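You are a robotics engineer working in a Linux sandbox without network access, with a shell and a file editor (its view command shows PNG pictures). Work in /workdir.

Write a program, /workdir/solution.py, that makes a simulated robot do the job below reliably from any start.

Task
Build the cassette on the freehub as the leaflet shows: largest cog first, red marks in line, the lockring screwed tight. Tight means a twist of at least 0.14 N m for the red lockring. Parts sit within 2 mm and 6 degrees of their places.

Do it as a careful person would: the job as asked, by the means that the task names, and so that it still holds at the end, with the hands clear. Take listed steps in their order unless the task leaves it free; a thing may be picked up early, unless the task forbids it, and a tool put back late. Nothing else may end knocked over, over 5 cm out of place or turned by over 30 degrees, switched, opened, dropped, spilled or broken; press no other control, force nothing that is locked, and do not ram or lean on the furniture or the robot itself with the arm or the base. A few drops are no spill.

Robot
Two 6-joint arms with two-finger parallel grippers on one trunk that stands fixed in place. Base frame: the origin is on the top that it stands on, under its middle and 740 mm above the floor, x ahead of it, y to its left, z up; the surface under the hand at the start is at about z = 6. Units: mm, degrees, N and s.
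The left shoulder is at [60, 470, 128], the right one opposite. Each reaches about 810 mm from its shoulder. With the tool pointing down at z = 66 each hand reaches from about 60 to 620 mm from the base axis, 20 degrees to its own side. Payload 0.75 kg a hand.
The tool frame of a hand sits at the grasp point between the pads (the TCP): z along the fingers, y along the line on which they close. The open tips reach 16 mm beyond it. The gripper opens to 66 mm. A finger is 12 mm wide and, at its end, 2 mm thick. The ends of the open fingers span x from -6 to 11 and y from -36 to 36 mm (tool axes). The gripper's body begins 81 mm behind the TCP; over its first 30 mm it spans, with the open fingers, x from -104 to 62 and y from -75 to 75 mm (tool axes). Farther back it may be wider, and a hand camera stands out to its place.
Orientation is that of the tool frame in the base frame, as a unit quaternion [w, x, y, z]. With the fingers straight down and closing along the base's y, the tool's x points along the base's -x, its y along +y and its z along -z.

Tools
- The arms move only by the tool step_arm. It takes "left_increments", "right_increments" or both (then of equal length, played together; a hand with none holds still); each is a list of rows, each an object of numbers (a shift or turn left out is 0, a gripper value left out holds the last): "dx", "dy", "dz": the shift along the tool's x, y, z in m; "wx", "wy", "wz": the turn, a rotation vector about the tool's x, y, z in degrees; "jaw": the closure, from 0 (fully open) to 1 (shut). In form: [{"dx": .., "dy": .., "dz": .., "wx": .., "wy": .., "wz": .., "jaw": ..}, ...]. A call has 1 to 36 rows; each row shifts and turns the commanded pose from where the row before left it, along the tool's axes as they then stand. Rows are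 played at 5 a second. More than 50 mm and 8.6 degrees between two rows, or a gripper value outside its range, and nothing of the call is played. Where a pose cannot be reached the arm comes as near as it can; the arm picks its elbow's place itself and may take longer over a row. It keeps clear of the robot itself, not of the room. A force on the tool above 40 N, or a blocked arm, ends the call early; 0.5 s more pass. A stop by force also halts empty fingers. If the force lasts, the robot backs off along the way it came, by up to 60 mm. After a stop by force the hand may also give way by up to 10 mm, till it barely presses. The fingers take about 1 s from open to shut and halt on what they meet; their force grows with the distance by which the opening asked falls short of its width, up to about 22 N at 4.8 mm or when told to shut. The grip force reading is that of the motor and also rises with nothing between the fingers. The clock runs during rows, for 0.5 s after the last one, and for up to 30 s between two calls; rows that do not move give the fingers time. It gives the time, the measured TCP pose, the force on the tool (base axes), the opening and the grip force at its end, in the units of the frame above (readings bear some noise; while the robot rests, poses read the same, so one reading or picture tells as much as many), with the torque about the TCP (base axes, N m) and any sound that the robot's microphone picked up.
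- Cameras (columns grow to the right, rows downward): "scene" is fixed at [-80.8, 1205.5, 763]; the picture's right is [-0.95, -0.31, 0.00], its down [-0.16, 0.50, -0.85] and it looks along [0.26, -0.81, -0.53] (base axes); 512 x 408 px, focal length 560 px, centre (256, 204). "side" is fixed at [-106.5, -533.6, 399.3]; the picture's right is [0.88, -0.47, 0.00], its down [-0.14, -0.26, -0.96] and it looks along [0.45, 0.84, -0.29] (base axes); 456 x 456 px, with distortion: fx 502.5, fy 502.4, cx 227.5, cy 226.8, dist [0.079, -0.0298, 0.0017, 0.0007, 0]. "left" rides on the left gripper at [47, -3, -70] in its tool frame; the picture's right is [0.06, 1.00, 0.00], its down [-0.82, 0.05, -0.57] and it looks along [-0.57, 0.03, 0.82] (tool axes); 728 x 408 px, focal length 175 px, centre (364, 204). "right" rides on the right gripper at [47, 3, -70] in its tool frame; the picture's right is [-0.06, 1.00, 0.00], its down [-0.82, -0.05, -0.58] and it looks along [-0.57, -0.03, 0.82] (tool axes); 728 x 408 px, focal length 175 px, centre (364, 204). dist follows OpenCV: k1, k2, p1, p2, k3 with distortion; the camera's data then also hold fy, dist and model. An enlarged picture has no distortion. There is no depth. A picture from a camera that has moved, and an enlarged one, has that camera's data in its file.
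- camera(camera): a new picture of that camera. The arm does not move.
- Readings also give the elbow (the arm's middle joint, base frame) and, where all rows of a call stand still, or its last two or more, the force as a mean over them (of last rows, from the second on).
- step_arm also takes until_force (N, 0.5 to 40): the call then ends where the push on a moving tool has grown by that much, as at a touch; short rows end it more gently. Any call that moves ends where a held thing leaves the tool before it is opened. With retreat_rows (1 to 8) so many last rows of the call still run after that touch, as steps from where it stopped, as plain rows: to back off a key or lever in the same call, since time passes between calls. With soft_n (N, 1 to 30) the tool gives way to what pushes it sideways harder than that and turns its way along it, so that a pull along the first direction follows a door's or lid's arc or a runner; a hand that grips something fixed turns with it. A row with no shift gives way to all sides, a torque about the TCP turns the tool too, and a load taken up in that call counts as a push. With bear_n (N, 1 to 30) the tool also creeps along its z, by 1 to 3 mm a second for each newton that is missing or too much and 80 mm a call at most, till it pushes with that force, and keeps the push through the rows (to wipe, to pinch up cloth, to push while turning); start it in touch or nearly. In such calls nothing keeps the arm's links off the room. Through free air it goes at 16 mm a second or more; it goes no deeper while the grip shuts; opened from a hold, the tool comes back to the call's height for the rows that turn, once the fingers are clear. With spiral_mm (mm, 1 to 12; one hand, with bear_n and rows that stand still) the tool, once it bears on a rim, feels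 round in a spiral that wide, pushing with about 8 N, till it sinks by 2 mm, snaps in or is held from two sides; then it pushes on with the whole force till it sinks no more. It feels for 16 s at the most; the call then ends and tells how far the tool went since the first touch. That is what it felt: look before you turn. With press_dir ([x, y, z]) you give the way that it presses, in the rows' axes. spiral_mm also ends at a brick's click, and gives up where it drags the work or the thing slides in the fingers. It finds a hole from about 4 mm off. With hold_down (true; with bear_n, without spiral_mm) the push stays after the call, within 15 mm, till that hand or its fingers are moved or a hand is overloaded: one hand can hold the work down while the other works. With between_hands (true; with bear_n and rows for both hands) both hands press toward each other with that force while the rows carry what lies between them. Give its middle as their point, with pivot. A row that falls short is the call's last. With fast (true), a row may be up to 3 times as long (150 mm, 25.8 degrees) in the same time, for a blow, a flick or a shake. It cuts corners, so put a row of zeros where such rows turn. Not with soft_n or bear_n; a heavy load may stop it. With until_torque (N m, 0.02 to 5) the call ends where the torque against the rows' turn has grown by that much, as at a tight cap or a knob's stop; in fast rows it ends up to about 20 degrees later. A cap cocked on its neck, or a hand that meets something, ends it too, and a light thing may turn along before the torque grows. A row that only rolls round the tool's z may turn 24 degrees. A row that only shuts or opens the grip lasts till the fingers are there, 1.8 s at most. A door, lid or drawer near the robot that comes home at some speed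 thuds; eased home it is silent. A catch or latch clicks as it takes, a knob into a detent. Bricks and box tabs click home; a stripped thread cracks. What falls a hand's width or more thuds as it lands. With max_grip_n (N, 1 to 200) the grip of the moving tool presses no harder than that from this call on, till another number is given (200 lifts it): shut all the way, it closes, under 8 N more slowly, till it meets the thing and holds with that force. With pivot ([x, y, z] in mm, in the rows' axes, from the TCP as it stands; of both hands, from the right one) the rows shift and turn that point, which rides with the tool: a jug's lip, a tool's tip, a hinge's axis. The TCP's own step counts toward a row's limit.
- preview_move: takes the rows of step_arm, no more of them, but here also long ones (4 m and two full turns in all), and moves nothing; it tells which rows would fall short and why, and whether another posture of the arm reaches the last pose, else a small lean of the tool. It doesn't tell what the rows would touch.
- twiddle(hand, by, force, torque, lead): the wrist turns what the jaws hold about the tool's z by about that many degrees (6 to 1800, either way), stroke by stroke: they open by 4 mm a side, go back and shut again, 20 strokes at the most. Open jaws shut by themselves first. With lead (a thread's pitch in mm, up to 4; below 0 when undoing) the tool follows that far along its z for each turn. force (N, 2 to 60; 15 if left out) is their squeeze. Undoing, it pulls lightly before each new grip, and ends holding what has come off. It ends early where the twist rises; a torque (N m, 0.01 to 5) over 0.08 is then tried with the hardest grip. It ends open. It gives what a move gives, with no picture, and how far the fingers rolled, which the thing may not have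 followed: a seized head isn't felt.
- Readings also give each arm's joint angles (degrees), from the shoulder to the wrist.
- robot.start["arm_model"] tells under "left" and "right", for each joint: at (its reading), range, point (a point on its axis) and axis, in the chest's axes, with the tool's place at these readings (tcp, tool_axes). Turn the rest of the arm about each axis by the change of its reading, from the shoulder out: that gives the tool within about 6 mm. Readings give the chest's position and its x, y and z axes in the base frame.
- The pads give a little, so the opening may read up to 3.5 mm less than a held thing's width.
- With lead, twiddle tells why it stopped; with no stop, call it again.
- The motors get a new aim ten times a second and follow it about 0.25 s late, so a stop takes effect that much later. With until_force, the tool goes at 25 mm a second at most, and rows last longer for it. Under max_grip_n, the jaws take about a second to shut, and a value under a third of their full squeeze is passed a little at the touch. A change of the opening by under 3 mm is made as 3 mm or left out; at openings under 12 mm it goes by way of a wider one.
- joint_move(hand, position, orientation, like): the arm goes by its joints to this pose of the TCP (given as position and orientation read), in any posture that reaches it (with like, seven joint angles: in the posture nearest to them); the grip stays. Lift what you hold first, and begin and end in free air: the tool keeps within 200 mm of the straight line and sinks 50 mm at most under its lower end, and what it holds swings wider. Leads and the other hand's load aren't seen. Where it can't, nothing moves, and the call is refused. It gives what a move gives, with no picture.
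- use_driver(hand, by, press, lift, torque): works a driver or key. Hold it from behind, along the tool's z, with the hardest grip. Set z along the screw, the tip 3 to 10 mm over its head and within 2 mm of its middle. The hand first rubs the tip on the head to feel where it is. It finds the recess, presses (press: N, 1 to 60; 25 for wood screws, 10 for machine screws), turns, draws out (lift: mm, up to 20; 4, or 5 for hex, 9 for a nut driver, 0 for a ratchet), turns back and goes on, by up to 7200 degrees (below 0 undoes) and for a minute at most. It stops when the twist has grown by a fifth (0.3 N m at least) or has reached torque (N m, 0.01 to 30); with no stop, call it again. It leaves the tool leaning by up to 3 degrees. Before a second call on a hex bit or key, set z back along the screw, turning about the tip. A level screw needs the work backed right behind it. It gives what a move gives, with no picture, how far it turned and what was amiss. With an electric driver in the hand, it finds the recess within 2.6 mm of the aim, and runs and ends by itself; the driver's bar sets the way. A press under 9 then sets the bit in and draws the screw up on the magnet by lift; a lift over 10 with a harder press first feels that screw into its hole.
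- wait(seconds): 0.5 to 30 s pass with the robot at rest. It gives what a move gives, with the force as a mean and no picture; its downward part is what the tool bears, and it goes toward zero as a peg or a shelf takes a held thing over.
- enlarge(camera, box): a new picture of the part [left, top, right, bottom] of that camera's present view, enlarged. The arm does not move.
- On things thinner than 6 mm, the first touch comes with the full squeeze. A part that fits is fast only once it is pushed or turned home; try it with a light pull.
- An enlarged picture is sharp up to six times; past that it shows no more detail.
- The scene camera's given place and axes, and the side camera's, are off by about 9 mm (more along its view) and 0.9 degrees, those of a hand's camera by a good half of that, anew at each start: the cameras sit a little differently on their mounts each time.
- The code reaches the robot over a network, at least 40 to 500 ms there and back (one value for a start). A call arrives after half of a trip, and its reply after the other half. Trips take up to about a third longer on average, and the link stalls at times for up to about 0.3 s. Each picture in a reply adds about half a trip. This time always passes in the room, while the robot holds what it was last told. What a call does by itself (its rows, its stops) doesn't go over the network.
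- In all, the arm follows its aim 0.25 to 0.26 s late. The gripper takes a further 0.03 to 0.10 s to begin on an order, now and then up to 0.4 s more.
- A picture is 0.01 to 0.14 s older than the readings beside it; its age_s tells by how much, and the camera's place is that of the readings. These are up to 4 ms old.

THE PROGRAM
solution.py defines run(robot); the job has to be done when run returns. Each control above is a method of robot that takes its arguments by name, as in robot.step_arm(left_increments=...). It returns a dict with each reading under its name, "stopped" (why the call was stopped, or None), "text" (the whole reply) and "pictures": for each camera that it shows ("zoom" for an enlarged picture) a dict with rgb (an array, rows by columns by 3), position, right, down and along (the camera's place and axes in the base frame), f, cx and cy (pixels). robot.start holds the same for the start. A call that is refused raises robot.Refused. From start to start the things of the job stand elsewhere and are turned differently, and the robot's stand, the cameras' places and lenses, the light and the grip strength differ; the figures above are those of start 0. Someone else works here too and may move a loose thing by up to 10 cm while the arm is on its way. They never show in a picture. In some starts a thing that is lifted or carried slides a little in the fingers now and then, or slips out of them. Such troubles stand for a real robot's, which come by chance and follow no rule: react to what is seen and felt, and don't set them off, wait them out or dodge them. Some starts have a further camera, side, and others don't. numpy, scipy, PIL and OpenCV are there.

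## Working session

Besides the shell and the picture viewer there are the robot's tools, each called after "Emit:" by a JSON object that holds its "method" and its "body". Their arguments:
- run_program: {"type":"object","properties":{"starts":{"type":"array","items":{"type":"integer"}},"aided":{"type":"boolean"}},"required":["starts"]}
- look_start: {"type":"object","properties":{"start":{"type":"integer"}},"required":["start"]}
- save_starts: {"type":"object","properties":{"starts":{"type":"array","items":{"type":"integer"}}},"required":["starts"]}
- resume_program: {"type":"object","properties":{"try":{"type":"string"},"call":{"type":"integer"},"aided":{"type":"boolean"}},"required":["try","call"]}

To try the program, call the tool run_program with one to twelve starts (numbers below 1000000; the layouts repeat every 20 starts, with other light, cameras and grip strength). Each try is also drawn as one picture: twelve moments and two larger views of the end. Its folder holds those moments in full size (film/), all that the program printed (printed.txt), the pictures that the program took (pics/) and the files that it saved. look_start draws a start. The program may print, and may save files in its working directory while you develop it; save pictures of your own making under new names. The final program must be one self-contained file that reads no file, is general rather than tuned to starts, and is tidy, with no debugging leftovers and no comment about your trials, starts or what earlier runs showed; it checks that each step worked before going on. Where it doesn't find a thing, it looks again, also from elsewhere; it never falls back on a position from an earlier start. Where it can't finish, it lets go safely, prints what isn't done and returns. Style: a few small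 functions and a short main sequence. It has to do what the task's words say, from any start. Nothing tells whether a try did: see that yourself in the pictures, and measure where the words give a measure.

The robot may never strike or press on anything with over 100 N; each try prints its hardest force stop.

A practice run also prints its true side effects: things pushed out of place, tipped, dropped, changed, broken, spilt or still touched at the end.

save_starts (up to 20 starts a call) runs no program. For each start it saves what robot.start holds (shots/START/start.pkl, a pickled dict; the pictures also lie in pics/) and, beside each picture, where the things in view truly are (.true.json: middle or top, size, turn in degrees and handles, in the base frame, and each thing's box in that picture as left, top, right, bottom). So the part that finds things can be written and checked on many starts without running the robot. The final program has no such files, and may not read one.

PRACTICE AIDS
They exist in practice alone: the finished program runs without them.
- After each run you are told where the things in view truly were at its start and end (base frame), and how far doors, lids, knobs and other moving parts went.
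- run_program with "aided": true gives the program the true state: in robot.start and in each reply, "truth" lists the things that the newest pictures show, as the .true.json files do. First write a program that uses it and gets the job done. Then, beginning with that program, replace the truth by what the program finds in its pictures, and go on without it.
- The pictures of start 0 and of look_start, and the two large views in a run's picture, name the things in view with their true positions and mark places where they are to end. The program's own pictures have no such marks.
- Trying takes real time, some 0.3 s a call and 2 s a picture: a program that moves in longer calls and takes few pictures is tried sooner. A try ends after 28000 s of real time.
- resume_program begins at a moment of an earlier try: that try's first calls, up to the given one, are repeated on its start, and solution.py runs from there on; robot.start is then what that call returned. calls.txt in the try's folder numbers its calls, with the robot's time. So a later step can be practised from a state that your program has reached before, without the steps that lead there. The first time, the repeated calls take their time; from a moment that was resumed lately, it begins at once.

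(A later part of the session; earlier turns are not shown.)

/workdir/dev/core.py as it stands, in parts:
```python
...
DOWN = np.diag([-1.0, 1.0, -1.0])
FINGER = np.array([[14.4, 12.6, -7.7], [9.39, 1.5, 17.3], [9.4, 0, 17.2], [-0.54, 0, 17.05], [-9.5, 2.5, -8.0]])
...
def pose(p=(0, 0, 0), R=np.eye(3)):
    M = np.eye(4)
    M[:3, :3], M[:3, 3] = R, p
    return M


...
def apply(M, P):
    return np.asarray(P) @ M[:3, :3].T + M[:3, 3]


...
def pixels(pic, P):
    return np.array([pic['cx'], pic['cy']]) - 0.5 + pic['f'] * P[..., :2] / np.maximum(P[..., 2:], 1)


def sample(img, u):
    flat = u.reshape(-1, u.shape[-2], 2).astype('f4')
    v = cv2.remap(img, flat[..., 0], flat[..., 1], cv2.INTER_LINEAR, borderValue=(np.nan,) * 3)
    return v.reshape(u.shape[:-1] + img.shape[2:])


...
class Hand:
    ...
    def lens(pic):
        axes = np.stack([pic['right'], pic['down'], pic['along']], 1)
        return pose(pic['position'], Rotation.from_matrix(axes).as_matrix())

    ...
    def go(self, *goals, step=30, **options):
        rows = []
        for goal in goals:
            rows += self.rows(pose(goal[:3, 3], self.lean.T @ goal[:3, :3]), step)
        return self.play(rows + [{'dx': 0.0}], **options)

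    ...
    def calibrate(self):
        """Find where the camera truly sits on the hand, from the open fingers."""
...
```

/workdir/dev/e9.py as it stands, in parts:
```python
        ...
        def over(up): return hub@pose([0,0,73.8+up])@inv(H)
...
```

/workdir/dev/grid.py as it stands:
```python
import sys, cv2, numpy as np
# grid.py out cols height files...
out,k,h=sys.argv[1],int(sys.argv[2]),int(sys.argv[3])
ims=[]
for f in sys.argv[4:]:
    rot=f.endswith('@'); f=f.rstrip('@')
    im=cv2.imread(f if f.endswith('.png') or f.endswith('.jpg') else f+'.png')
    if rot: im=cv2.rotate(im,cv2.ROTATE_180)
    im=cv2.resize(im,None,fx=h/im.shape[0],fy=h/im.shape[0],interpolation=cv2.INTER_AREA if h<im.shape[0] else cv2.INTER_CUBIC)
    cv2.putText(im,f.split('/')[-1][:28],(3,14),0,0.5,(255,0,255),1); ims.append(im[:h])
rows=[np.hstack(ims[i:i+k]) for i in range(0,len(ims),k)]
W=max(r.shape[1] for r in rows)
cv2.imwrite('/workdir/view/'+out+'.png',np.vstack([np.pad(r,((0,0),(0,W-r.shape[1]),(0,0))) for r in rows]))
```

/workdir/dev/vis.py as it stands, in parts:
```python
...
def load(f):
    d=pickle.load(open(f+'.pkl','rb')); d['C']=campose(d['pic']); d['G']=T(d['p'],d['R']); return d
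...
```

```bash
cd /workdir && cut -c1-170 runs/011_start0/printed.txt | head -32; python dev/grid.py a 6 215 runs/011_start0/0*.jpg
```

```text
cal 0.9425287356321839
hub [309.15 220.42   0.29  -0.01   0.    -0.08] 0.9326923076923077
19 tilted 0.994413407821229
down [-0.26 -1.16 -0.07  0.32  0.15  0.31]
pressed t 21.6 p [251.4 370.6  38.4] lag [ 2.62 -0.49  2.58 -0.34 -0.57  0.06] F [1.4, 0.8, 1.6] gap 47.4 0.2 []
0 [ 0.18  0.07  0.16  0.41 -0.03  0.53] 0.99 47.4 0.2 [251.33 371.35  38.14]
1 [ 0.11 -0.49  0.68  2.64  0.19  4.41] 1.0 47.1 0.2 [247.6  371.24  39.11]
2 [-0.06 -0.68  1.33  4.67  0.34  5.45] 0.99 47.1 0.5 [246.46 371.24  41.18]
3 [-0.01 -1.42  1.69  7.68  0.9   5.7 ] 0.98 47.1 0.1 [245.88 371.05  44.19]
[-0.29 -3.34  2.3  13.91  3.82  4.94] 0.31 47.1 0.0 [246.39 370.63  46.95]
free [-3.51 -0.18  2.43 13.22  5.42  5.68] 0.31
down [-0.02  0.27  0.19 -0.11 -0.03 -0.18]
shut t 47.0 p [247.4 378.5  41.6] lag [-0.75 -1.03  1.19 -0.09 -0.11  0.25] F [-0.7, -0.3, 0.3] gap 21.9 21.8 []
held [  3.57 -28.31   1.5   14.48   6.12   5.85] 0.12
STOP stopped in row 4 (left hand): the held thing left the tool; the commanded pose is now the measured one
up t 48.9 p [245.  379.5  50.3] lag [0. 0. 0. 0. 0. 0.] F [0.8, -0.4, 1.0] gap 0.0 17.1 ['stopped in row 4 (left hand): the held thing left the tool; the commanded pose i
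lifted [  5.57 -25.9    0.8   13.53  10.22   6.13] 0.2
17 tilted 0.9464285714285714
down [ 0.88 -0.62  0.51  0.11 -0.03 -0.27]
pressed t 72.8 p [354.5 477.3  40.2] lag [-2.08 -0.7  -4.25 -0.43  0.87 -0.11] F [2.7, 1.7, -4.9] gap 47.6 0.8 []
0 [-0.02 -0.67  0.52  1.44  0.03 -0.58] 0.93 47.6 0.8 [354.46 477.56  40.08]
1 [-0.49 -1.2   1.45  4.82 -0.06  0.63] 0.96 47.6 0.3 [353.31 476.84  42.95]
2 [-0.41 -2.18  1.3   8.01  0.25  1.35] 0.95 47.1 0.0 [352.73 476.23  45.45]
3 [-0.12 -2.92  1.29  9.31  0.59  1.94] 0.95 47.1 0.1 [352.64 476.38  48.74]
[-0.42 -3.29  1.22 11.32 -0.71  1.64] 0.97 47.1 0.0 [352.59 476.17  50.91]
free [-2.81 -0.97 -0.95 12.19 -0.8   2.23] 0.99
down [-0.23  0.72 -0.57  0.25 -0.03 -0.01]
shut t 98.6 p [349.2 487.1  41.9] lag [ 1.47  0.73  2.56 -0.16 -0.43  0.24] F [2.3, 0.7, 4.5] gap 0.0 16.0 []
held [  0.94 -31.32  -2.45  13.97   2.16   2.95] 0.2
up t 101.0 p [344.2 485.   58.5] lag [-3.53 -1.37 -5.84 -0.38  1.05  0.11] F [1.1, -0.1, -8.5] gap 0.0 16.4 []
lifted [  0.04 -32.04  -2.31  14.91   3.03   2.73] 0.07
16 tilted 0.9936708860759493
```

View /workdir/view/a.png

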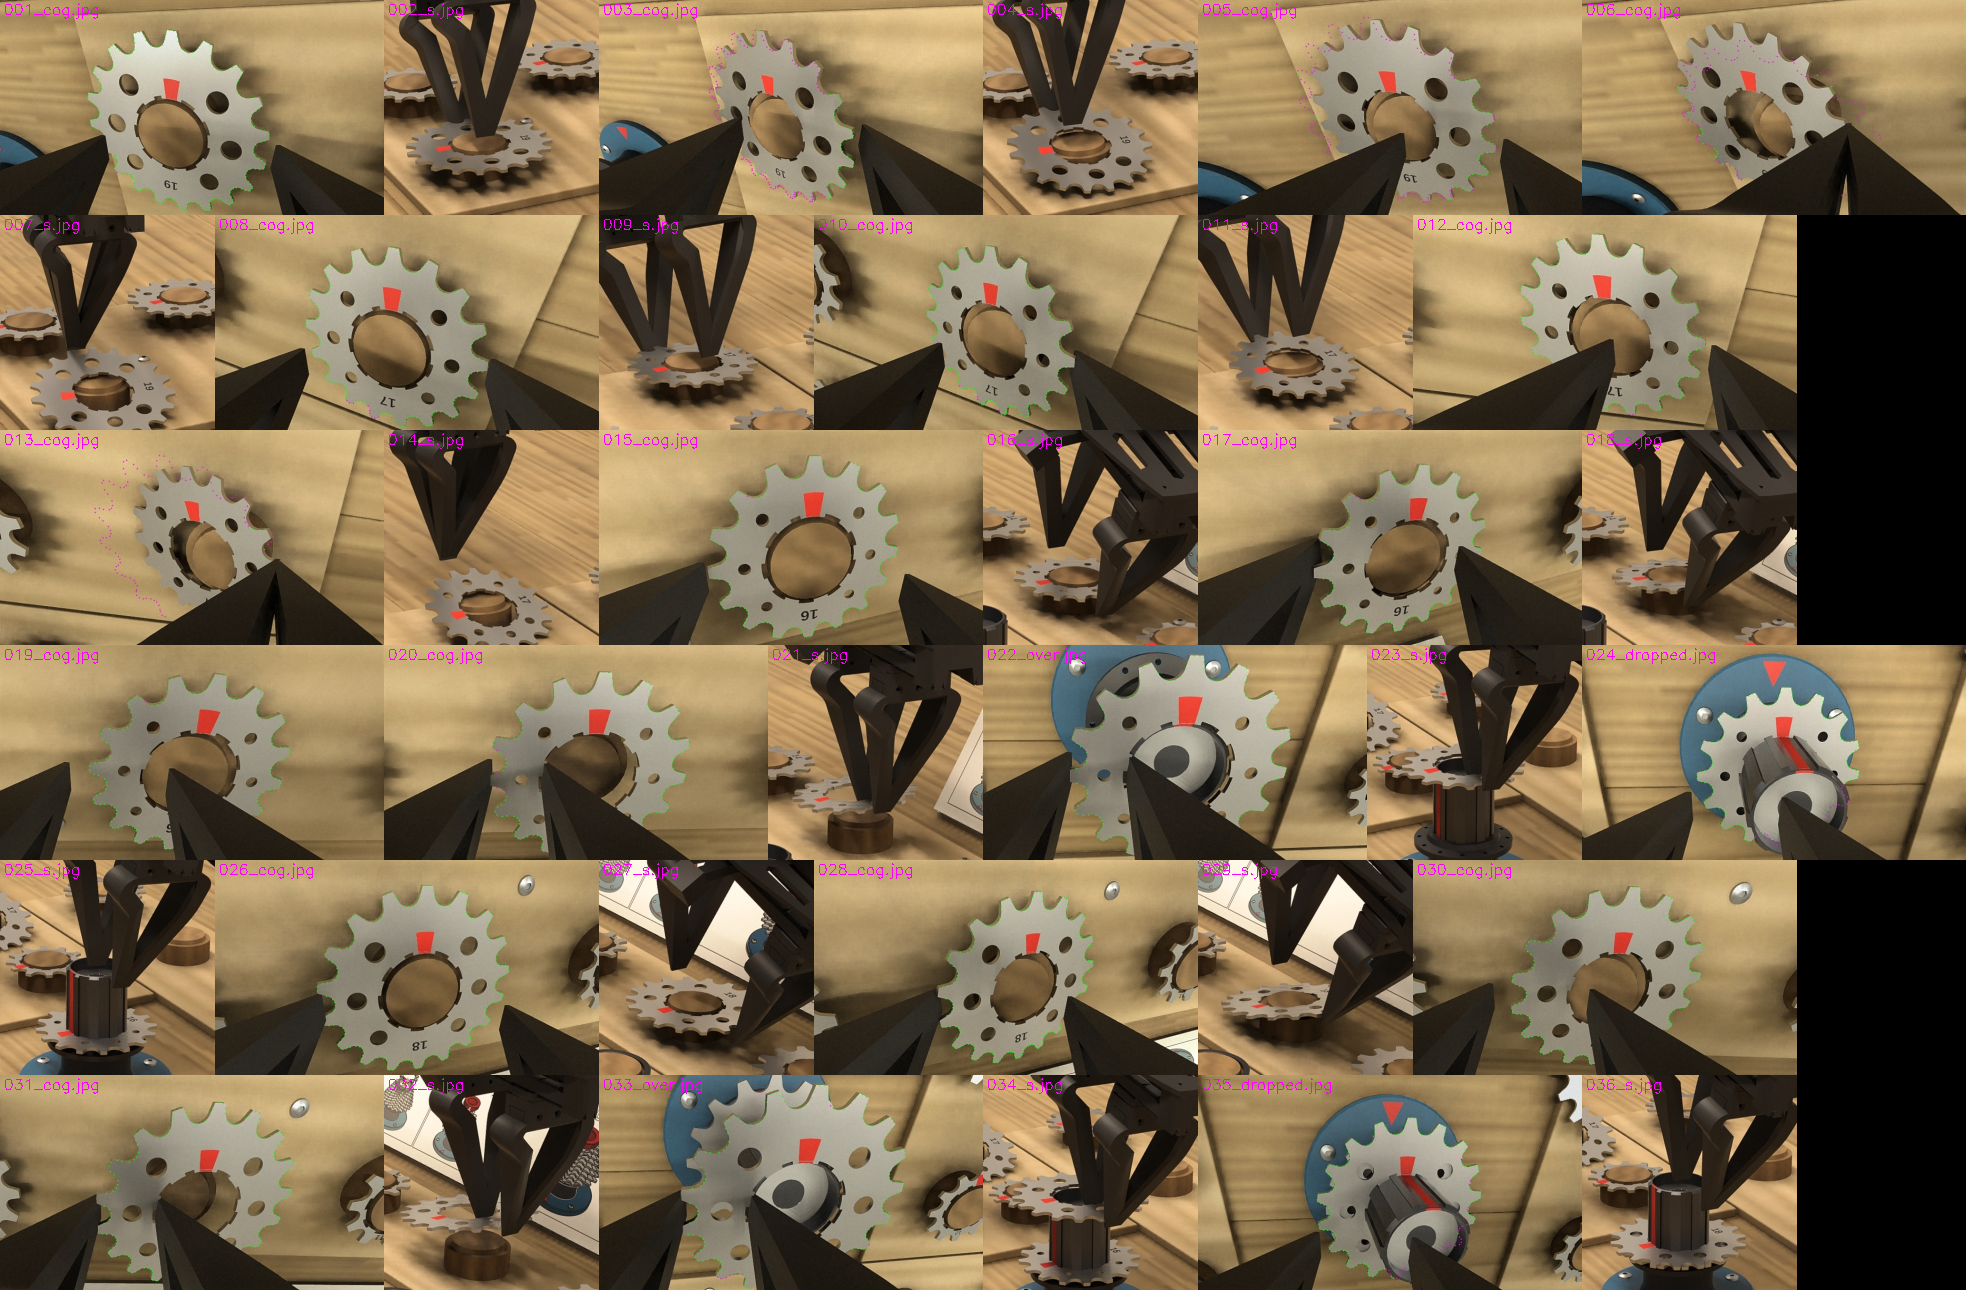

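```bash
cd /workdir
python - <<'E'
import cv2,pickle,numpy as np
ims=[]
for k in range(20):
    s=pickle.load(open(f'/workdir/shots/{k}/start.pkl','rb'))
    im=s['pictures']['left']['rgb'][...,::-1].copy(); im=cv2.resize(im,None,fx=.66,fy=.66,interpolation=cv2.INTER_AREA); cv2.putText(im,str(k)+' '+str(s['left_position']),(5,18),0,.55,(255,0,255),2); ims.append(im)
cv2.imwrite('/workdir/view/a.png',np.vstack([np.hstack(ims[i:i+4]) for i in range(0,20,4)]))
E
```

```text
(no output)
```

View /workdir/view/a.png

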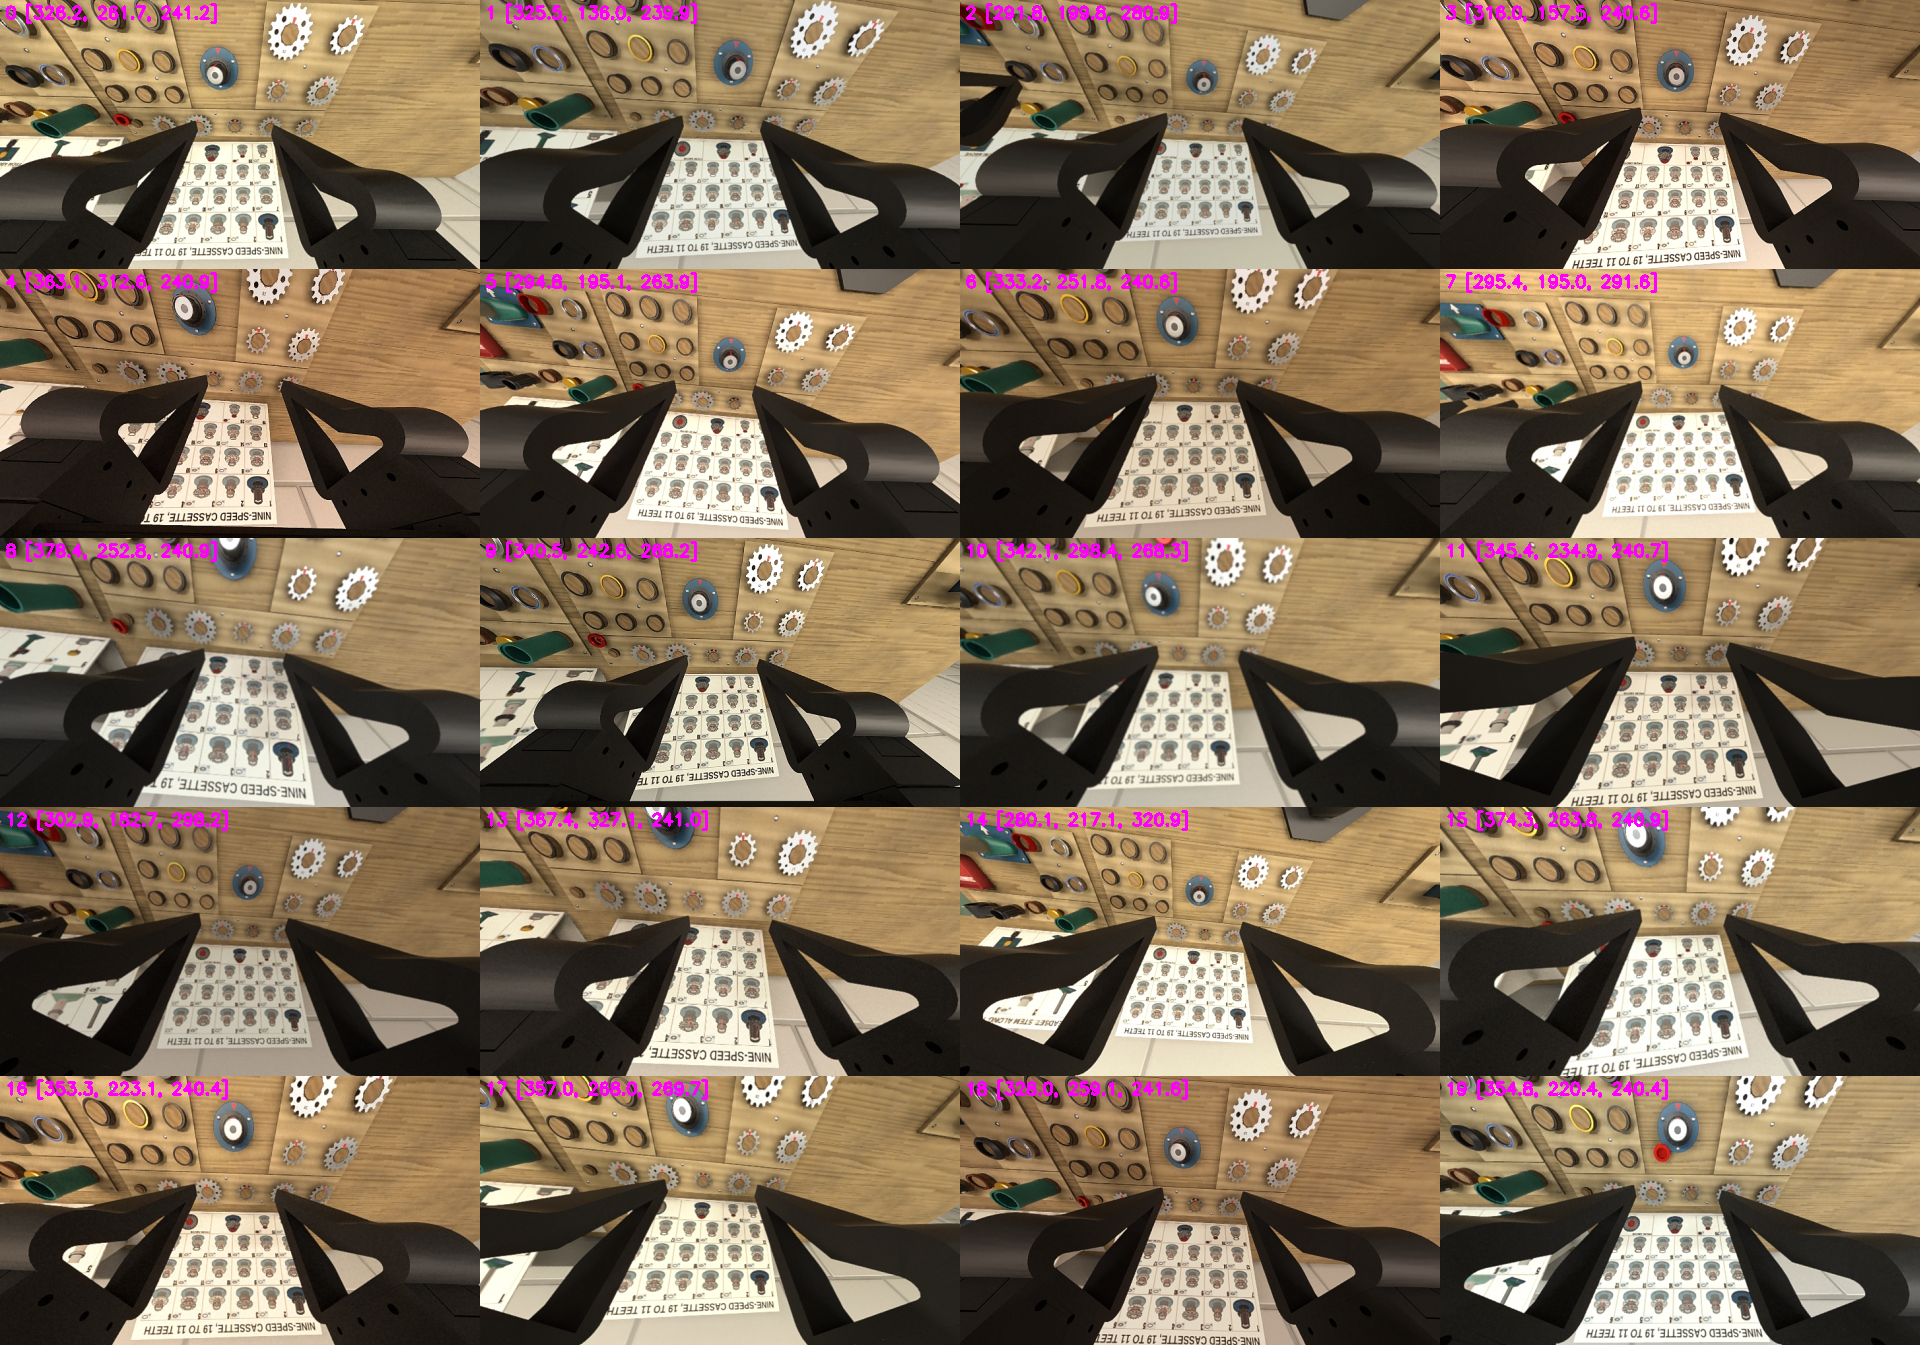

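```bash
cd /workdir && cat > dev/e10.py <<'E'
def run(robot):
    L=Hand(robot,'left'); Rr=Hand(robot,'right')
    print('cal',L.calibrate(),Rr.calibrate())
    seen={}; data=[]
    def keep(h,r):
        for t in r.get('truth',[]) if isinstance(r.get('truth'),list) else r.get('truth',{}).get('things',[]):
            seen[t['name']+str(t.get('centre'))]=t
        pic=list(r['pictures'].values())[0]
        data.append(dict(pic=pic,side=h.side,mount=h.mount,camera=h.camera,gap=h.gap))
    Rr.go(pose([300,-330,260],DOWN))
    for P in ([215,150,260],[370,150,260]):
        L.go(pose(P,DOWN))
        keep(L,robot.camera(camera='left'))
        for u in (60,243,426):
            for v in (0,110):
                keep(L,robot.enlarge(camera='left',box=[u,v,u+243,v+136]))
    L.go(pose([300,330,260],DOWN))
    for P in ([215,-100,260],[400,-100,280]):
        Rr.go(pose(P,DOWN))
        keep(Rr,robot.camera(camera='right'))
        for u in (243,426):
            keep(Rr,robot.enlarge(camera='right',box=[u,60,u+243,196]))
    for t in seen.values():
        if 'cog' not in t['name'] and 'shim' not in t['name']: print({k:v for k,v in t.items() if k!='box'})
    pickle.dump(data,open('survey.pkl','wb'))
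E
cat dev/core.py dev/dbg.py dev/e10.py > solution.py
```

```text
(no output)
```

Emit:
{"method": "run_program", "body": {"starts": [2,11,13,14,1], "aided": true}}

```text
start 2: the program ran to its end; ended at 33 s after 30 calls; force stops 0; side effects: none; picture: runs/012_start2/film.png
truly, at the start (base frame, mm): gold base shim middle [295.0, 30.0, 21.0], turned -90.0 degrees; nineteen-tooth cog middle [245.0, 355.0, 21.0], turned -98.0 degrees; black cog spacer middle [225.0, 100.0, 21.0], turned -90.0 degrees; eighteen-tooth cog middle [455.0, 145.0, 21.0], turned -91.0 degrees; black cog spacer middle [225.0, 30.0, 21.0], turned -90.0 degrees; seventeen-tooth cog middle [350.0, 465.0, 21.0], turned -84.0 degrees; black cog spacer middle [225.0, -40.0, 21.0], turned -90.0 degrees; sixteen-tooth cog middle [455.0, 355.0, 21.0], turned -94.0 degrees; black cog spacer middle [295.0, 100.0, 21.0], turned -90.0 degrees; fifteen-tooth cog middle [455.0, 45.0, 21.0], turned -87.0 degrees; black cog spacer middle [295.0, -40.0, 21.0], turned -90.0 degrees; fourteen-tooth cog middle [455.0, 465.0, 21.0], turned -97.0 degrees; black cog spacer middle [365.0, 100.0, 21.0], turned -90.0 degrees; thirteen-tooth cog middle [245.0, 465.0, 21.0], turned -90.0 degrees; black cog spacer middle [365.0, 30.0, 21.0], turned -90.0 degrees; twelve-tooth cog middle [350.0, 355.0, 21.0], turned -83.0 degrees
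truly, at the end (base frame, mm): gold base shim middle [295.0, 30.0, 21.0], turned -90.0 degrees; nineteen-tooth cog middle [245.0, 355.0, 21.0], turned -98.0 degrees; black cog spacer middle [225.0, 100.0, 21.0], turned -90.0 degrees; eighteen-tooth cog middle [455.0, 145.0, 21.0], turned -91.0 degrees; black cog spacer middle [225.0, 30.0, 21.0], turned -90.0 degrees; seventeen-tooth cog middle [350.0, 465.0, 21.0], turned -84.0 degrees; black cog spacer middle [225.0, -40.0, 21.0], turned -90.0 degrees; sixteen-tooth cog middle [455.0, 355.0, 21.0], turned -94.0 degrees; black cog spacer middle [295.0, 100.0, 21.0], turned -90.0 degrees; fifteen-tooth cog middle [455.0, 45.0, 21.0], turned -87.0 degrees; black cog spacer middle [295.0, -40.0, 21.0], turned -90.0 degrees; fourteen-tooth cog middle [455.0, 465.0, 21.0], turned -97.0 degrees; black cog spacer middle [365.0, 100.0, 21.0], turned -90.0 degrees; thirteen-tooth cog middle [245.0, 465.0, 21.0], turned -90.0 degrees; black cog spacer middle [365.0, 30.0, 21.0], turned -90.0 degrees; twelve-tooth cog middle [350.0, 355.0, 21.0], turned -83.0 degrees
cal 0.9770114942528736 0.7471264367816092

start 11: the program ran to its end; ended at 21 s after 30 calls; force stops 0; side effects: none; picture: runs/012_start11/film.png
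truly, at the start (base frame, mm): gold base shim middle [295.0, 30.0, 21.0], turned -90.0 degrees; nineteen-tooth cog middle [245.0, 355.0, 21.0], turned -98.0 degrees; black cog spacer middle [225.0, 100.0, 21.0], turned -90.0 degrees; eighteen-tooth cog middle [455.0, 145.0, 21.0], turned -91.0 degrees; black cog spacer middle [225.0, 30.0, 21.0], turned -90.0 degrees; seventeen-tooth cog middle [350.0, 465.0, 21.0], turned -84.0 degrees; black cog spacer middle [225.0, -40.0, 21.0], turned -90.0 degrees; sixteen-tooth cog middle [455.0, 355.0, 21.0], turned -94.0 degrees; black cog spacer middle [295.0, 100.0, 21.0], turned -90.0 degrees; fifteen-tooth cog middle [455.0, 45.0, 21.0], turned -87.0 degrees; black cog spacer middle [295.0, -40.0, 21.0], turned -90.0 degrees; fourteen-tooth cog middle [455.0, 465.0, 21.0], turned -97.0 degrees; black cog spacer middle [365.0, 100.0, 21.0], turned -90.0 degrees; thirteen-tooth cog middle [245.0, 465.0, 21.0], turned -90.0 degrees; black cog spacer middle [365.0, 30.0, 21.0], turned -90.0 degrees; twelve-tooth cog middle [350.0, 355.0, 21.0], turned -83.0 degrees
truly, at the end (base frame, mm): gold base shim middle [295.0, 30.0, 21.0], turned -90.0 degrees; nineteen-tooth cog middle [245.0, 355.0, 21.0], turned -98.0 degrees; black cog spacer middle [225.0, 100.0, 21.0], turned -90.0 degrees; eighteen-tooth cog middle [455.0, 145.0, 21.0], turned -91.0 degrees; black cog spacer middle [225.0, 30.0, 21.0], turned -90.0 degrees; seventeen-tooth cog middle [350.0, 465.0, 21.0], turned -84.0 degrees; black cog spacer middle [225.0, -40.0, 21.0], turned -90.0 degrees; sixteen-tooth cog middle [455.0, 355.0, 21.0], turned -94.0 degrees; black cog spacer middle [295.0, 100.0, 21.0], turned -90.0 degrees; fifteen-tooth cog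 middle [455.0, 45.0, 21.0], turned -87.0 degrees; black cog spacer middle [295.0, -40.0, 21.0], turned -90.0 degrees; fourteen-tooth cog middle [455.0, 465.0, 21.0], turned -97.0 degrees; black cog spacer middle [365.0, 100.0, 21.0], turned -90.0 degrees; thirteen-tooth cog middle [245.0, 465.0, 21.0], turned -90.0 degrees; black cog spacer middle [365.0, 30.0, 21.0], turned -90.0 degrees; twelve-tooth cog middle [350.0, 355.0, 21.0], turned -83.0 degrees
cal 0.9885057471264368 0.9540229885057471

start 13: the program ran to its end; ended at 28 s after 30 calls; force stops 0; side effects: none; picture: runs/012_start13/film.png
truly, at the start (base frame, mm): gold base shim middle [245.0, 30.0, 21.0], turned -90.0 degrees; nineteen-tooth cog middle [195.0, 355.0, 21.0], turned -98.0 degrees; black cog spacer middle [175.0, 100.0, 21.0], turned -90.0 degrees; eighteen-tooth cog middle [405.0, 146.0, 21.0], turned -83.0 degrees; black cog spacer middle [175.0, 30.0, 21.0], turned -90.0 degrees; seventeen-tooth cog middle [300.0, 465.0, 21.0], turned -84.0 degrees; black cog spacer middle [175.0, -40.0, 21.0], turned -90.0 degrees; sixteen-tooth cog middle [405.0, 355.0, 21.0], turned -94.0 degrees; black cog spacer middle [245.0, 100.0, 21.0], turned -90.0 degrees; fifteen-tooth cog middle [405.0, 45.0, 21.0], turned -87.0 degrees; black cog spacer middle [245.0, -40.0, 21.0], turned -90.0 degrees; fourteen-tooth cog middle [405.0, 465.0, 21.0], turned -97.0 degrees; black cog spacer middle [315.0, 100.0, 21.0], turned -90.0 degrees; thirteen-tooth cog middle [195.0, 465.0, 21.0], turned -90.0 degrees; black cog spacer middle [315.0, 30.0, 21.0], turned -90.0 degrees; twelve-tooth cog middle [300.0, 355.0, 21.0], turned -83.0 degrees
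truly, at the end (base frame, mm): gold base shim middle [245.0, 30.0, 21.0], turned -90.0 degrees; nineteen-tooth cog middle [195.0, 355.0, 21.0], turned -98.0 degrees; black cog spacer middle [175.0, 100.0, 21.0], turned -90.0 degrees; eighteen-tooth cog middle [405.0, 146.0, 21.0], turned -83.0 degrees; black cog spacer middle [175.0, 30.0, 21.0], turned -90.0 degrees; seventeen-tooth cog middle [300.0, 465.0, 21.0], turned -84.0 degrees; black cog spacer middle [175.0, -40.0, 21.0], turned -90.0 degrees; sixteen-tooth cog middle [405.0, 355.0, 21.0], turned -94.0 degrees; black cog spacer middle [245.0, 100.0, 21.0], turned -90.0 degrees; fifteen-tooth cog middle [405.0, 45.0, 21.0], turned -87.0 degrees; black cog spacer middle [245.0, -40.0, 21.0], turned -90.0 degrees; fourteen-tooth cog middle [405.0, 465.0, 21.0], turned -97.0 degrees; black cog spacer middle [315.0, 100.0, 21.0], turned -90.0 degrees; thirteen-tooth cog middle [195.0, 465.0, 21.0], turned -90.0 degrees; black cog spacer middle [315.0, 30.0, 21.0], turned -90.0 degrees; twelve-tooth cog middle [300.0, 355.0, 21.0], turned -83.0 degrees
cal 0.9655172413793104 0.7931034482758621

start 14: the program ran to its end; ended at 17 s after 30 calls; force stops 0; side effects: none; picture: runs/012_start14/film.png
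truly, at the start (base frame, mm): gold base shim middle [295.0, 30.0, 21.0], turned -90.0 degrees; nineteen-tooth cog middle [245.0, 355.0, 21.0], turned -98.0 degrees; black cog spacer middle [225.0, 100.0, 21.0], turned -90.0 degrees; eighteen-tooth cog middle [455.0, 145.0, 21.0], turned -91.0 degrees; black cog spacer middle [225.0, 30.0, 21.0], turned -90.0 degrees; seventeen-tooth cog middle [350.0, 465.0, 21.0], turned -84.0 degrees; black cog spacer middle [225.0, -40.0, 21.0], turned -90.0 degrees; sixteen-tooth cog middle [455.0, 355.0, 21.0], turned -94.0 degrees; black cog spacer middle [295.0, 100.0, 21.0], turned -90.0 degrees; fifteen-tooth cog middle [455.0, 45.0, 21.0], turned -87.0 degrees; black cog spacer middle [295.0, -40.0, 21.0], turned -90.0 degrees; fourteen-tooth cog middle [455.0, 465.0, 21.0], turned -97.0 degrees; black cog spacer middle [365.0, 100.0, 21.0], turned -90.0 degrees; thirteen-tooth cog middle [245.0, 465.0, 21.0], turned -90.0 degrees; black cog spacer middle [365.0, 30.0, 21.0], turned -90.0 degrees; twelve-tooth cog middle [350.0, 355.0, 21.0], turned -83.0 degrees
truly, at the end (base frame, mm): gold base shim middle [295.0, 30.0, 21.0], turned -90.0 degrees; nineteen-tooth cog middle [245.0, 355.0, 21.0], turned -98.0 degrees; black cog spacer middle [225.0, 100.0, 21.0], turned -90.0 degrees; eighteen-tooth cog middle [455.0, 145.0, 21.0], turned -91.0 degrees; black cog spacer middle [225.0, 30.0, 21.0], turned -90.0 degrees; seventeen-tooth cog middle [350.0, 465.0, 21.0], turned -84.0 degrees; black cog spacer middle [225.0, -40.0, 21.0], turned -90.0 degrees; sixteen-tooth cog middle [455.0, 355.0, 21.0], turned -94.0 degrees; black cog spacer middle [295.0, 100.0, 21.0], turned -90.0 degrees; fifteen-tooth cog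 middle [455.0, 45.0, 21.0], turned -87.0 degrees; black cog spacer middle [295.0, -40.0, 21.0], turned -90.0 degrees; fourteen-tooth cog middle [455.0, 465.0, 21.0], turned -97.0 degrees; black cog spacer middle [365.0, 100.0, 21.0], turned -90.0 degrees; thirteen-tooth cog middle [245.0, 465.0, 21.0], turned -90.0 degrees; black cog spacer middle [365.0, 30.0, 21.0], turned -90.0 degrees; twelve-tooth cog middle [350.0, 355.0, 21.0], turned -83.0 degrees
cal 0.9885057471264368 0.9770114942528736

start 1: the program ran to its end; ended at 22 s after 30 calls; force stops 0; side effects: none; picture: runs/012_start1/film.png
truly, at the start (base frame, mm): gold base shim middle [295.0, -20.0, 21.0], turned -90.0 degrees; nineteen-tooth cog middle [245.0, 305.0, 21.0], turned -98.0 degrees; black cog spacer middle [225.0, 50.0, 21.0], turned -90.0 degrees; eighteen-tooth cog middle [455.0, 95.0, 21.0], turned -91.0 degrees; black cog spacer middle [225.0, -20.0, 21.0], turned -90.0 degrees; seventeen-tooth cog middle [350.0, 415.0, 21.0], turned -84.0 degrees; black cog spacer middle [225.0, -90.0, 21.0], turned -90.0 degrees; sixteen-tooth cog middle [455.0, 305.0, 21.0], turned -94.0 degrees; black cog spacer middle [295.0, 50.0, 21.0], turned -90.0 degrees; fifteen-tooth cog middle [455.0, -5.0, 21.0], turned -87.0 degrees; black cog spacer middle [295.0, -90.0, 21.0], turned -90.0 degrees; fourteen-tooth cog middle [455.0, 415.0, 21.0], turned -97.0 degrees; black cog spacer middle [365.0, 50.0, 21.0], turned -90.0 degrees; thirteen-tooth cog middle [245.0, 415.0, 21.0], turned -90.0 degrees; black cog spacer middle [365.0, -20.0, 21.0], turned -90.0 degrees; twelve-tooth cog middle [350.0, 305.0, 21.0], turned -83.0 degrees
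truly, at the end (base frame, mm): gold base shim middle [295.0, -20.0, 21.0], turned -90.0 degrees; nineteen-tooth cog middle [245.0, 305.0, 21.0], turned -98.0 degrees; black cog spacer middle [225.0, 50.0, 21.0], turned -90.0 degrees; eighteen-tooth cog middle [455.0, 95.0, 21.0], turned -91.0 degrees; black cog spacer middle [225.0, -20.0, 21.0], turned -90.0 degrees; seventeen-tooth cog middle [350.0, 415.0, 21.0], turned -84.0 degrees; black cog spacer middle [225.0, -90.0, 21.0], turned -90.0 degrees; sixteen-tooth cog middle [455.0, 305.0, 21.0], turned -94.0 degrees; black cog spacer middle [295.0, 50.0, 21.0], turned -90.0 degrees; fifteen-tooth cog middle [455.0, -5.0, 21.0], turned -87.0 degrees; black cog spacer middle [295.0, -90.0, 21.0], turned -90.0 degrees; fourteen-tooth cog middle [455.0, 415.0, 21.0], turned -97.0 degrees; black cog spacer middle [365.0, 50.0, 21.0], turned -90.0 degrees; thirteen-tooth cog middle [245.0, 415.0, 21.0], turned -90.0 degrees; black cog spacer middle [365.0, -20.0, 21.0], turned -90.0 degrees; twelve-tooth cog middle [350.0, 305.0, 21.0], turned -83.0 degrees
cal 0.9770114942528736 0.8160919540229885
```

```bash
cd /workdir && cat > dev/m1.py <<'E'
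import pickle,sys
exec(open('/workdir/dev/core.py').read()); exec(open('/workdir/dev/dbg.py').read())
def mosaic(data,z=15):
    xs,ys=np.arange(700,60,-1.),np.arange(560,-330,-1.)
    G=np.stack([*np.meshgrid(xs,ys,indexing='ij'),np.full((len(xs),len(ys)),z)],-1)
    out=np.zeros(G.shape,'f4'); best=np.zeros(G.shape[:2])
    for d in data:
        pic=d['pic']; C=Hand.lens(pic)@inv(d['mount'])@d['camera']
        hidden=np.zeros(pic['rgb'].shape[:2],'u1')
        for s in (1,-1):
            long=np.vstack([FINGER[1]+2.6*(FINGER[0]-FINGER[1]),FINGER[1:4],FINGER[3]+2.6*(FINGER[4]-FINGER[3])])
            u=pixels(pic,apply(inv(d['camera']),(long+[0,d['gap']/2,0])*[1,s,1])); cv2.fillConvexPoly(hidden,cv2.convexHull(np.int32(u)),1)
        img=pic['rgb'].astype('f4'); img[cv2.dilate(hidden,np.ones((7,7)))>0]=np.nan
        P=apply(inv(C),G); v=sample(img,pixels(pic,P))
        q=np.where(np.isfinite(v[...,0]),pic['f']*(C[2,3]/norm(P,axis=-1))**3,0)
        m=q>best; out[m]=v[m]; best[m]=q[m]
    return out
ims=[]
for k in sys.argv[1:]:
    im=mosaic(pickle.load(open(f'/workdir/runs/012_start{k}/survey.pkl','rb')))[...,::-1].astype('u1').copy(); cv2.putText(im,k,(5,30),0,1,(255,0,255),2); ims.append(im)
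cv2.imwrite('/workdir/view/a.png',np.vstack([np.hstack(ims[i:i+2]) for i in range(0,len(ims),2)]))
E
python dev/m1.py 2 11 13 14; python - <<'E'
import glob
print(glob.glob('/workdir/runs/012_start2/pics/*')[:12])
E
```

```text
['/workdir/runs/012_start2/pics/011_zoom.png', '/workdir/runs/012_start2/pics/021_zoom.png', '/workdir/runs/012_start2/pics/028_right.json', '/workdir/runs/012_start2/pics/024_zoom.json', '/workdir/runs/012_start2/pics/012_zoom.json', '/workdir/runs/012_start2/pics/004_zoom.png', '/workdir/runs/012_start2/pics/022_zoom.json', '/workdir/runs/012_start2/pics/000_scene.png', '/workdir/runs/012_start2/pics/023_zoom.png', '/workdir/runs/012_start2/pics/000_left.json', '/workdir/runs/012_start2/pics/003_right.png', '/workdir/runs/012_start2/pics/000_left.png']
```

View /workdir/view/a.png

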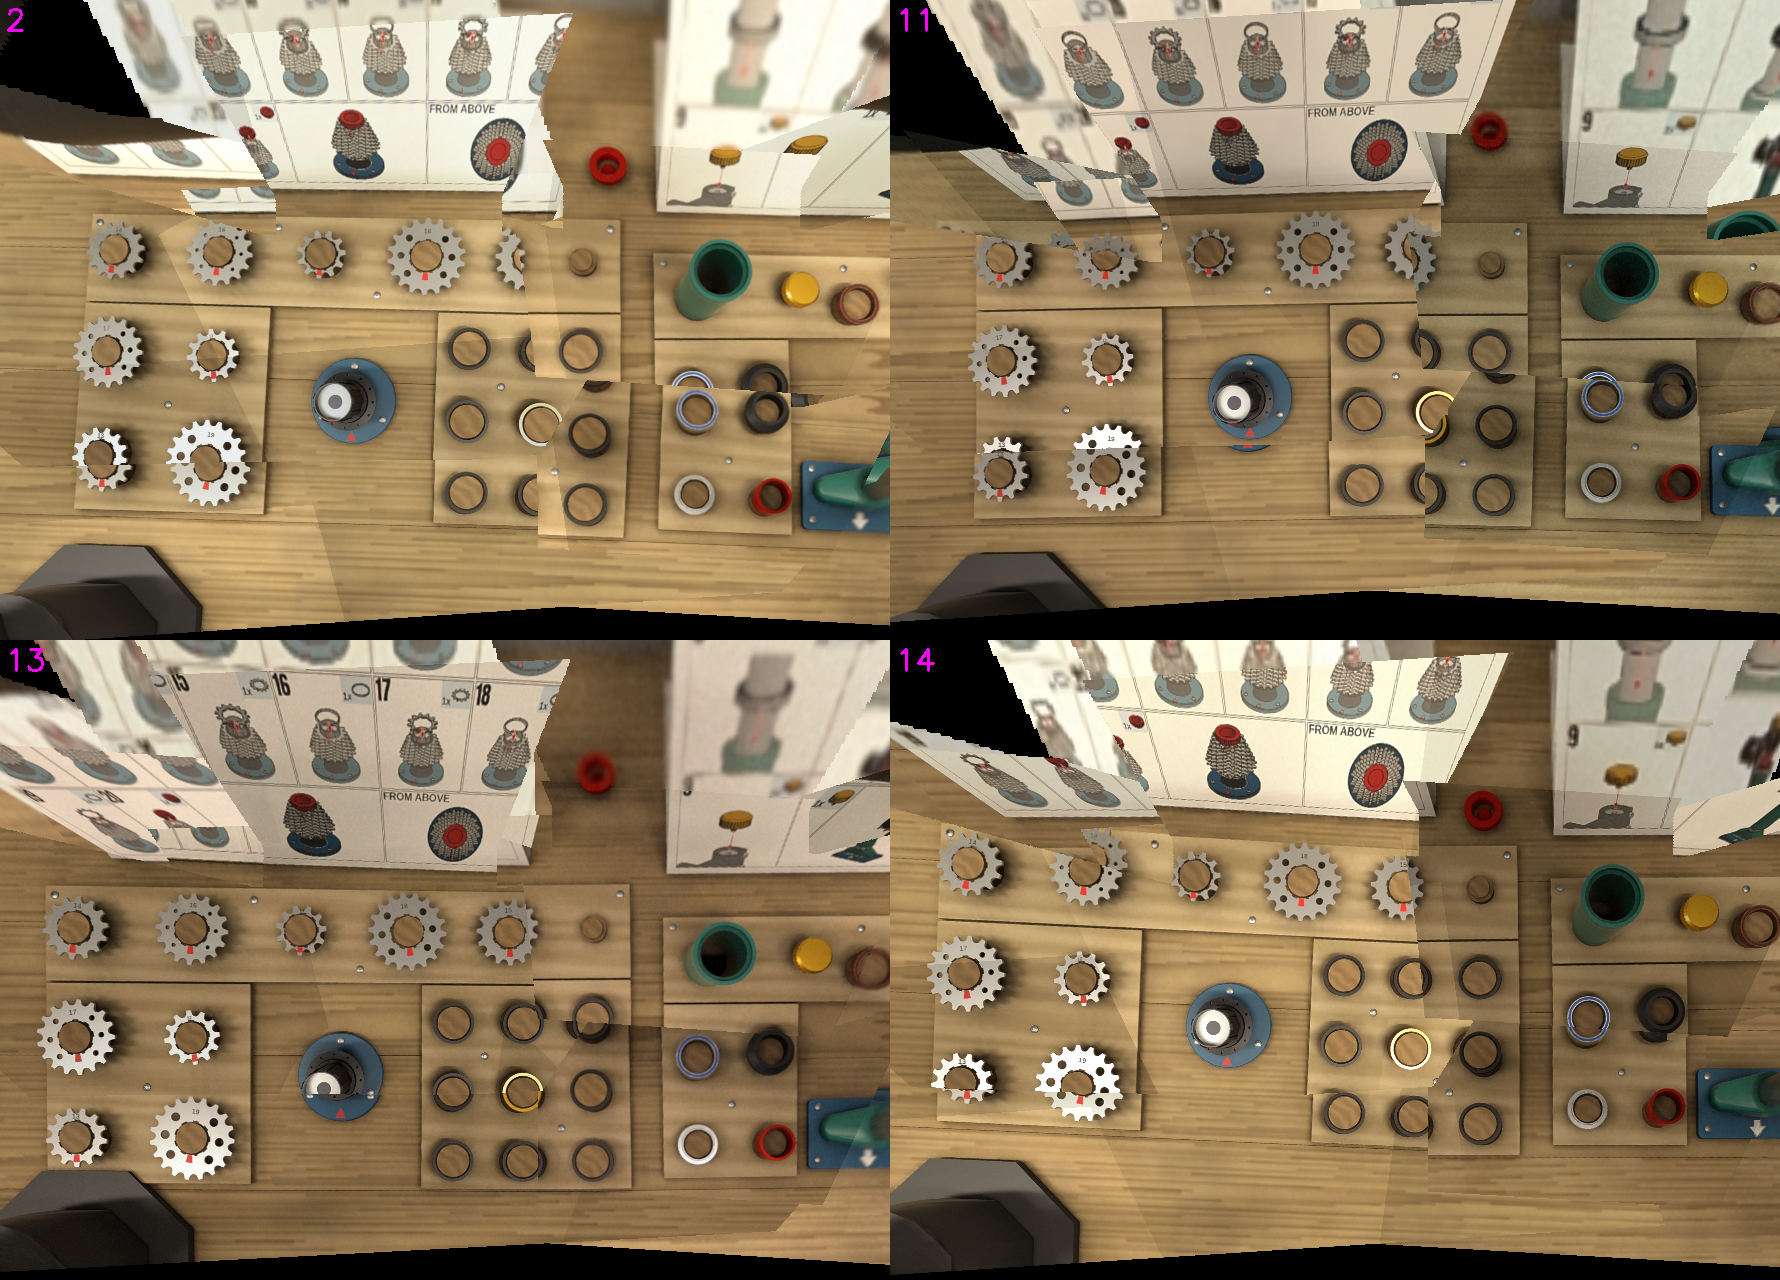

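```bash
cd /workdir
ls runs/012_start2/pics | tr '\n' ' '; cat runs/012_start2/printed.txt; cat runs/012_start2/pics/029_zoom.json | head -c 1500
```

```text
000_left.json 000_left.png 000_right.json 000_right.png 000_scene.json 000_scene.png 000_side.json 000_side.png 001_left.json 001_left.png 002_zoom.json 002_zoom.png 003_right.json 003_right.png 004_zoom.json 004_zoom.png 008_left.json 008_left.png 009_zoom.json 009_zoom.png 010_zoom.json 010_zoom.png 011_zoom.json 011_zoom.png 012_zoom.json 012_zoom.png 014_zoom.json 014_zoom.png 015_zoom.json 015_zoom.png 017_left.json 017_left.png 018_zoom.json 018_zoom.png 020_zoom.json 020_zoom.png 021_zoom.json 021_zoom.png 022_zoom.json 022_zoom.png 023_zoom.json 023_zoom.png 024_zoom.json 024_zoom.png 028_right.json 028_right.png 029_zoom.json 029_zoom.png 030_zoom.json 030_zoom.png 033_right.json 033_right.png 034_zoom.json 034_zoom.png 035_zoom.json 035_zoom.png cal 0.9770114942528736 0.7471264367816092
{"position": [165.7, -99.7, 330.1], "right": [0.0621, 0.998, 0.0049], "down": [0.815, -0.0535, 0.5768], "along": [0.576, -0.0318, -0.8168], "f": 525.2, "cx": 362.5, "cy": 431.7, "age_s": 0.072}
```

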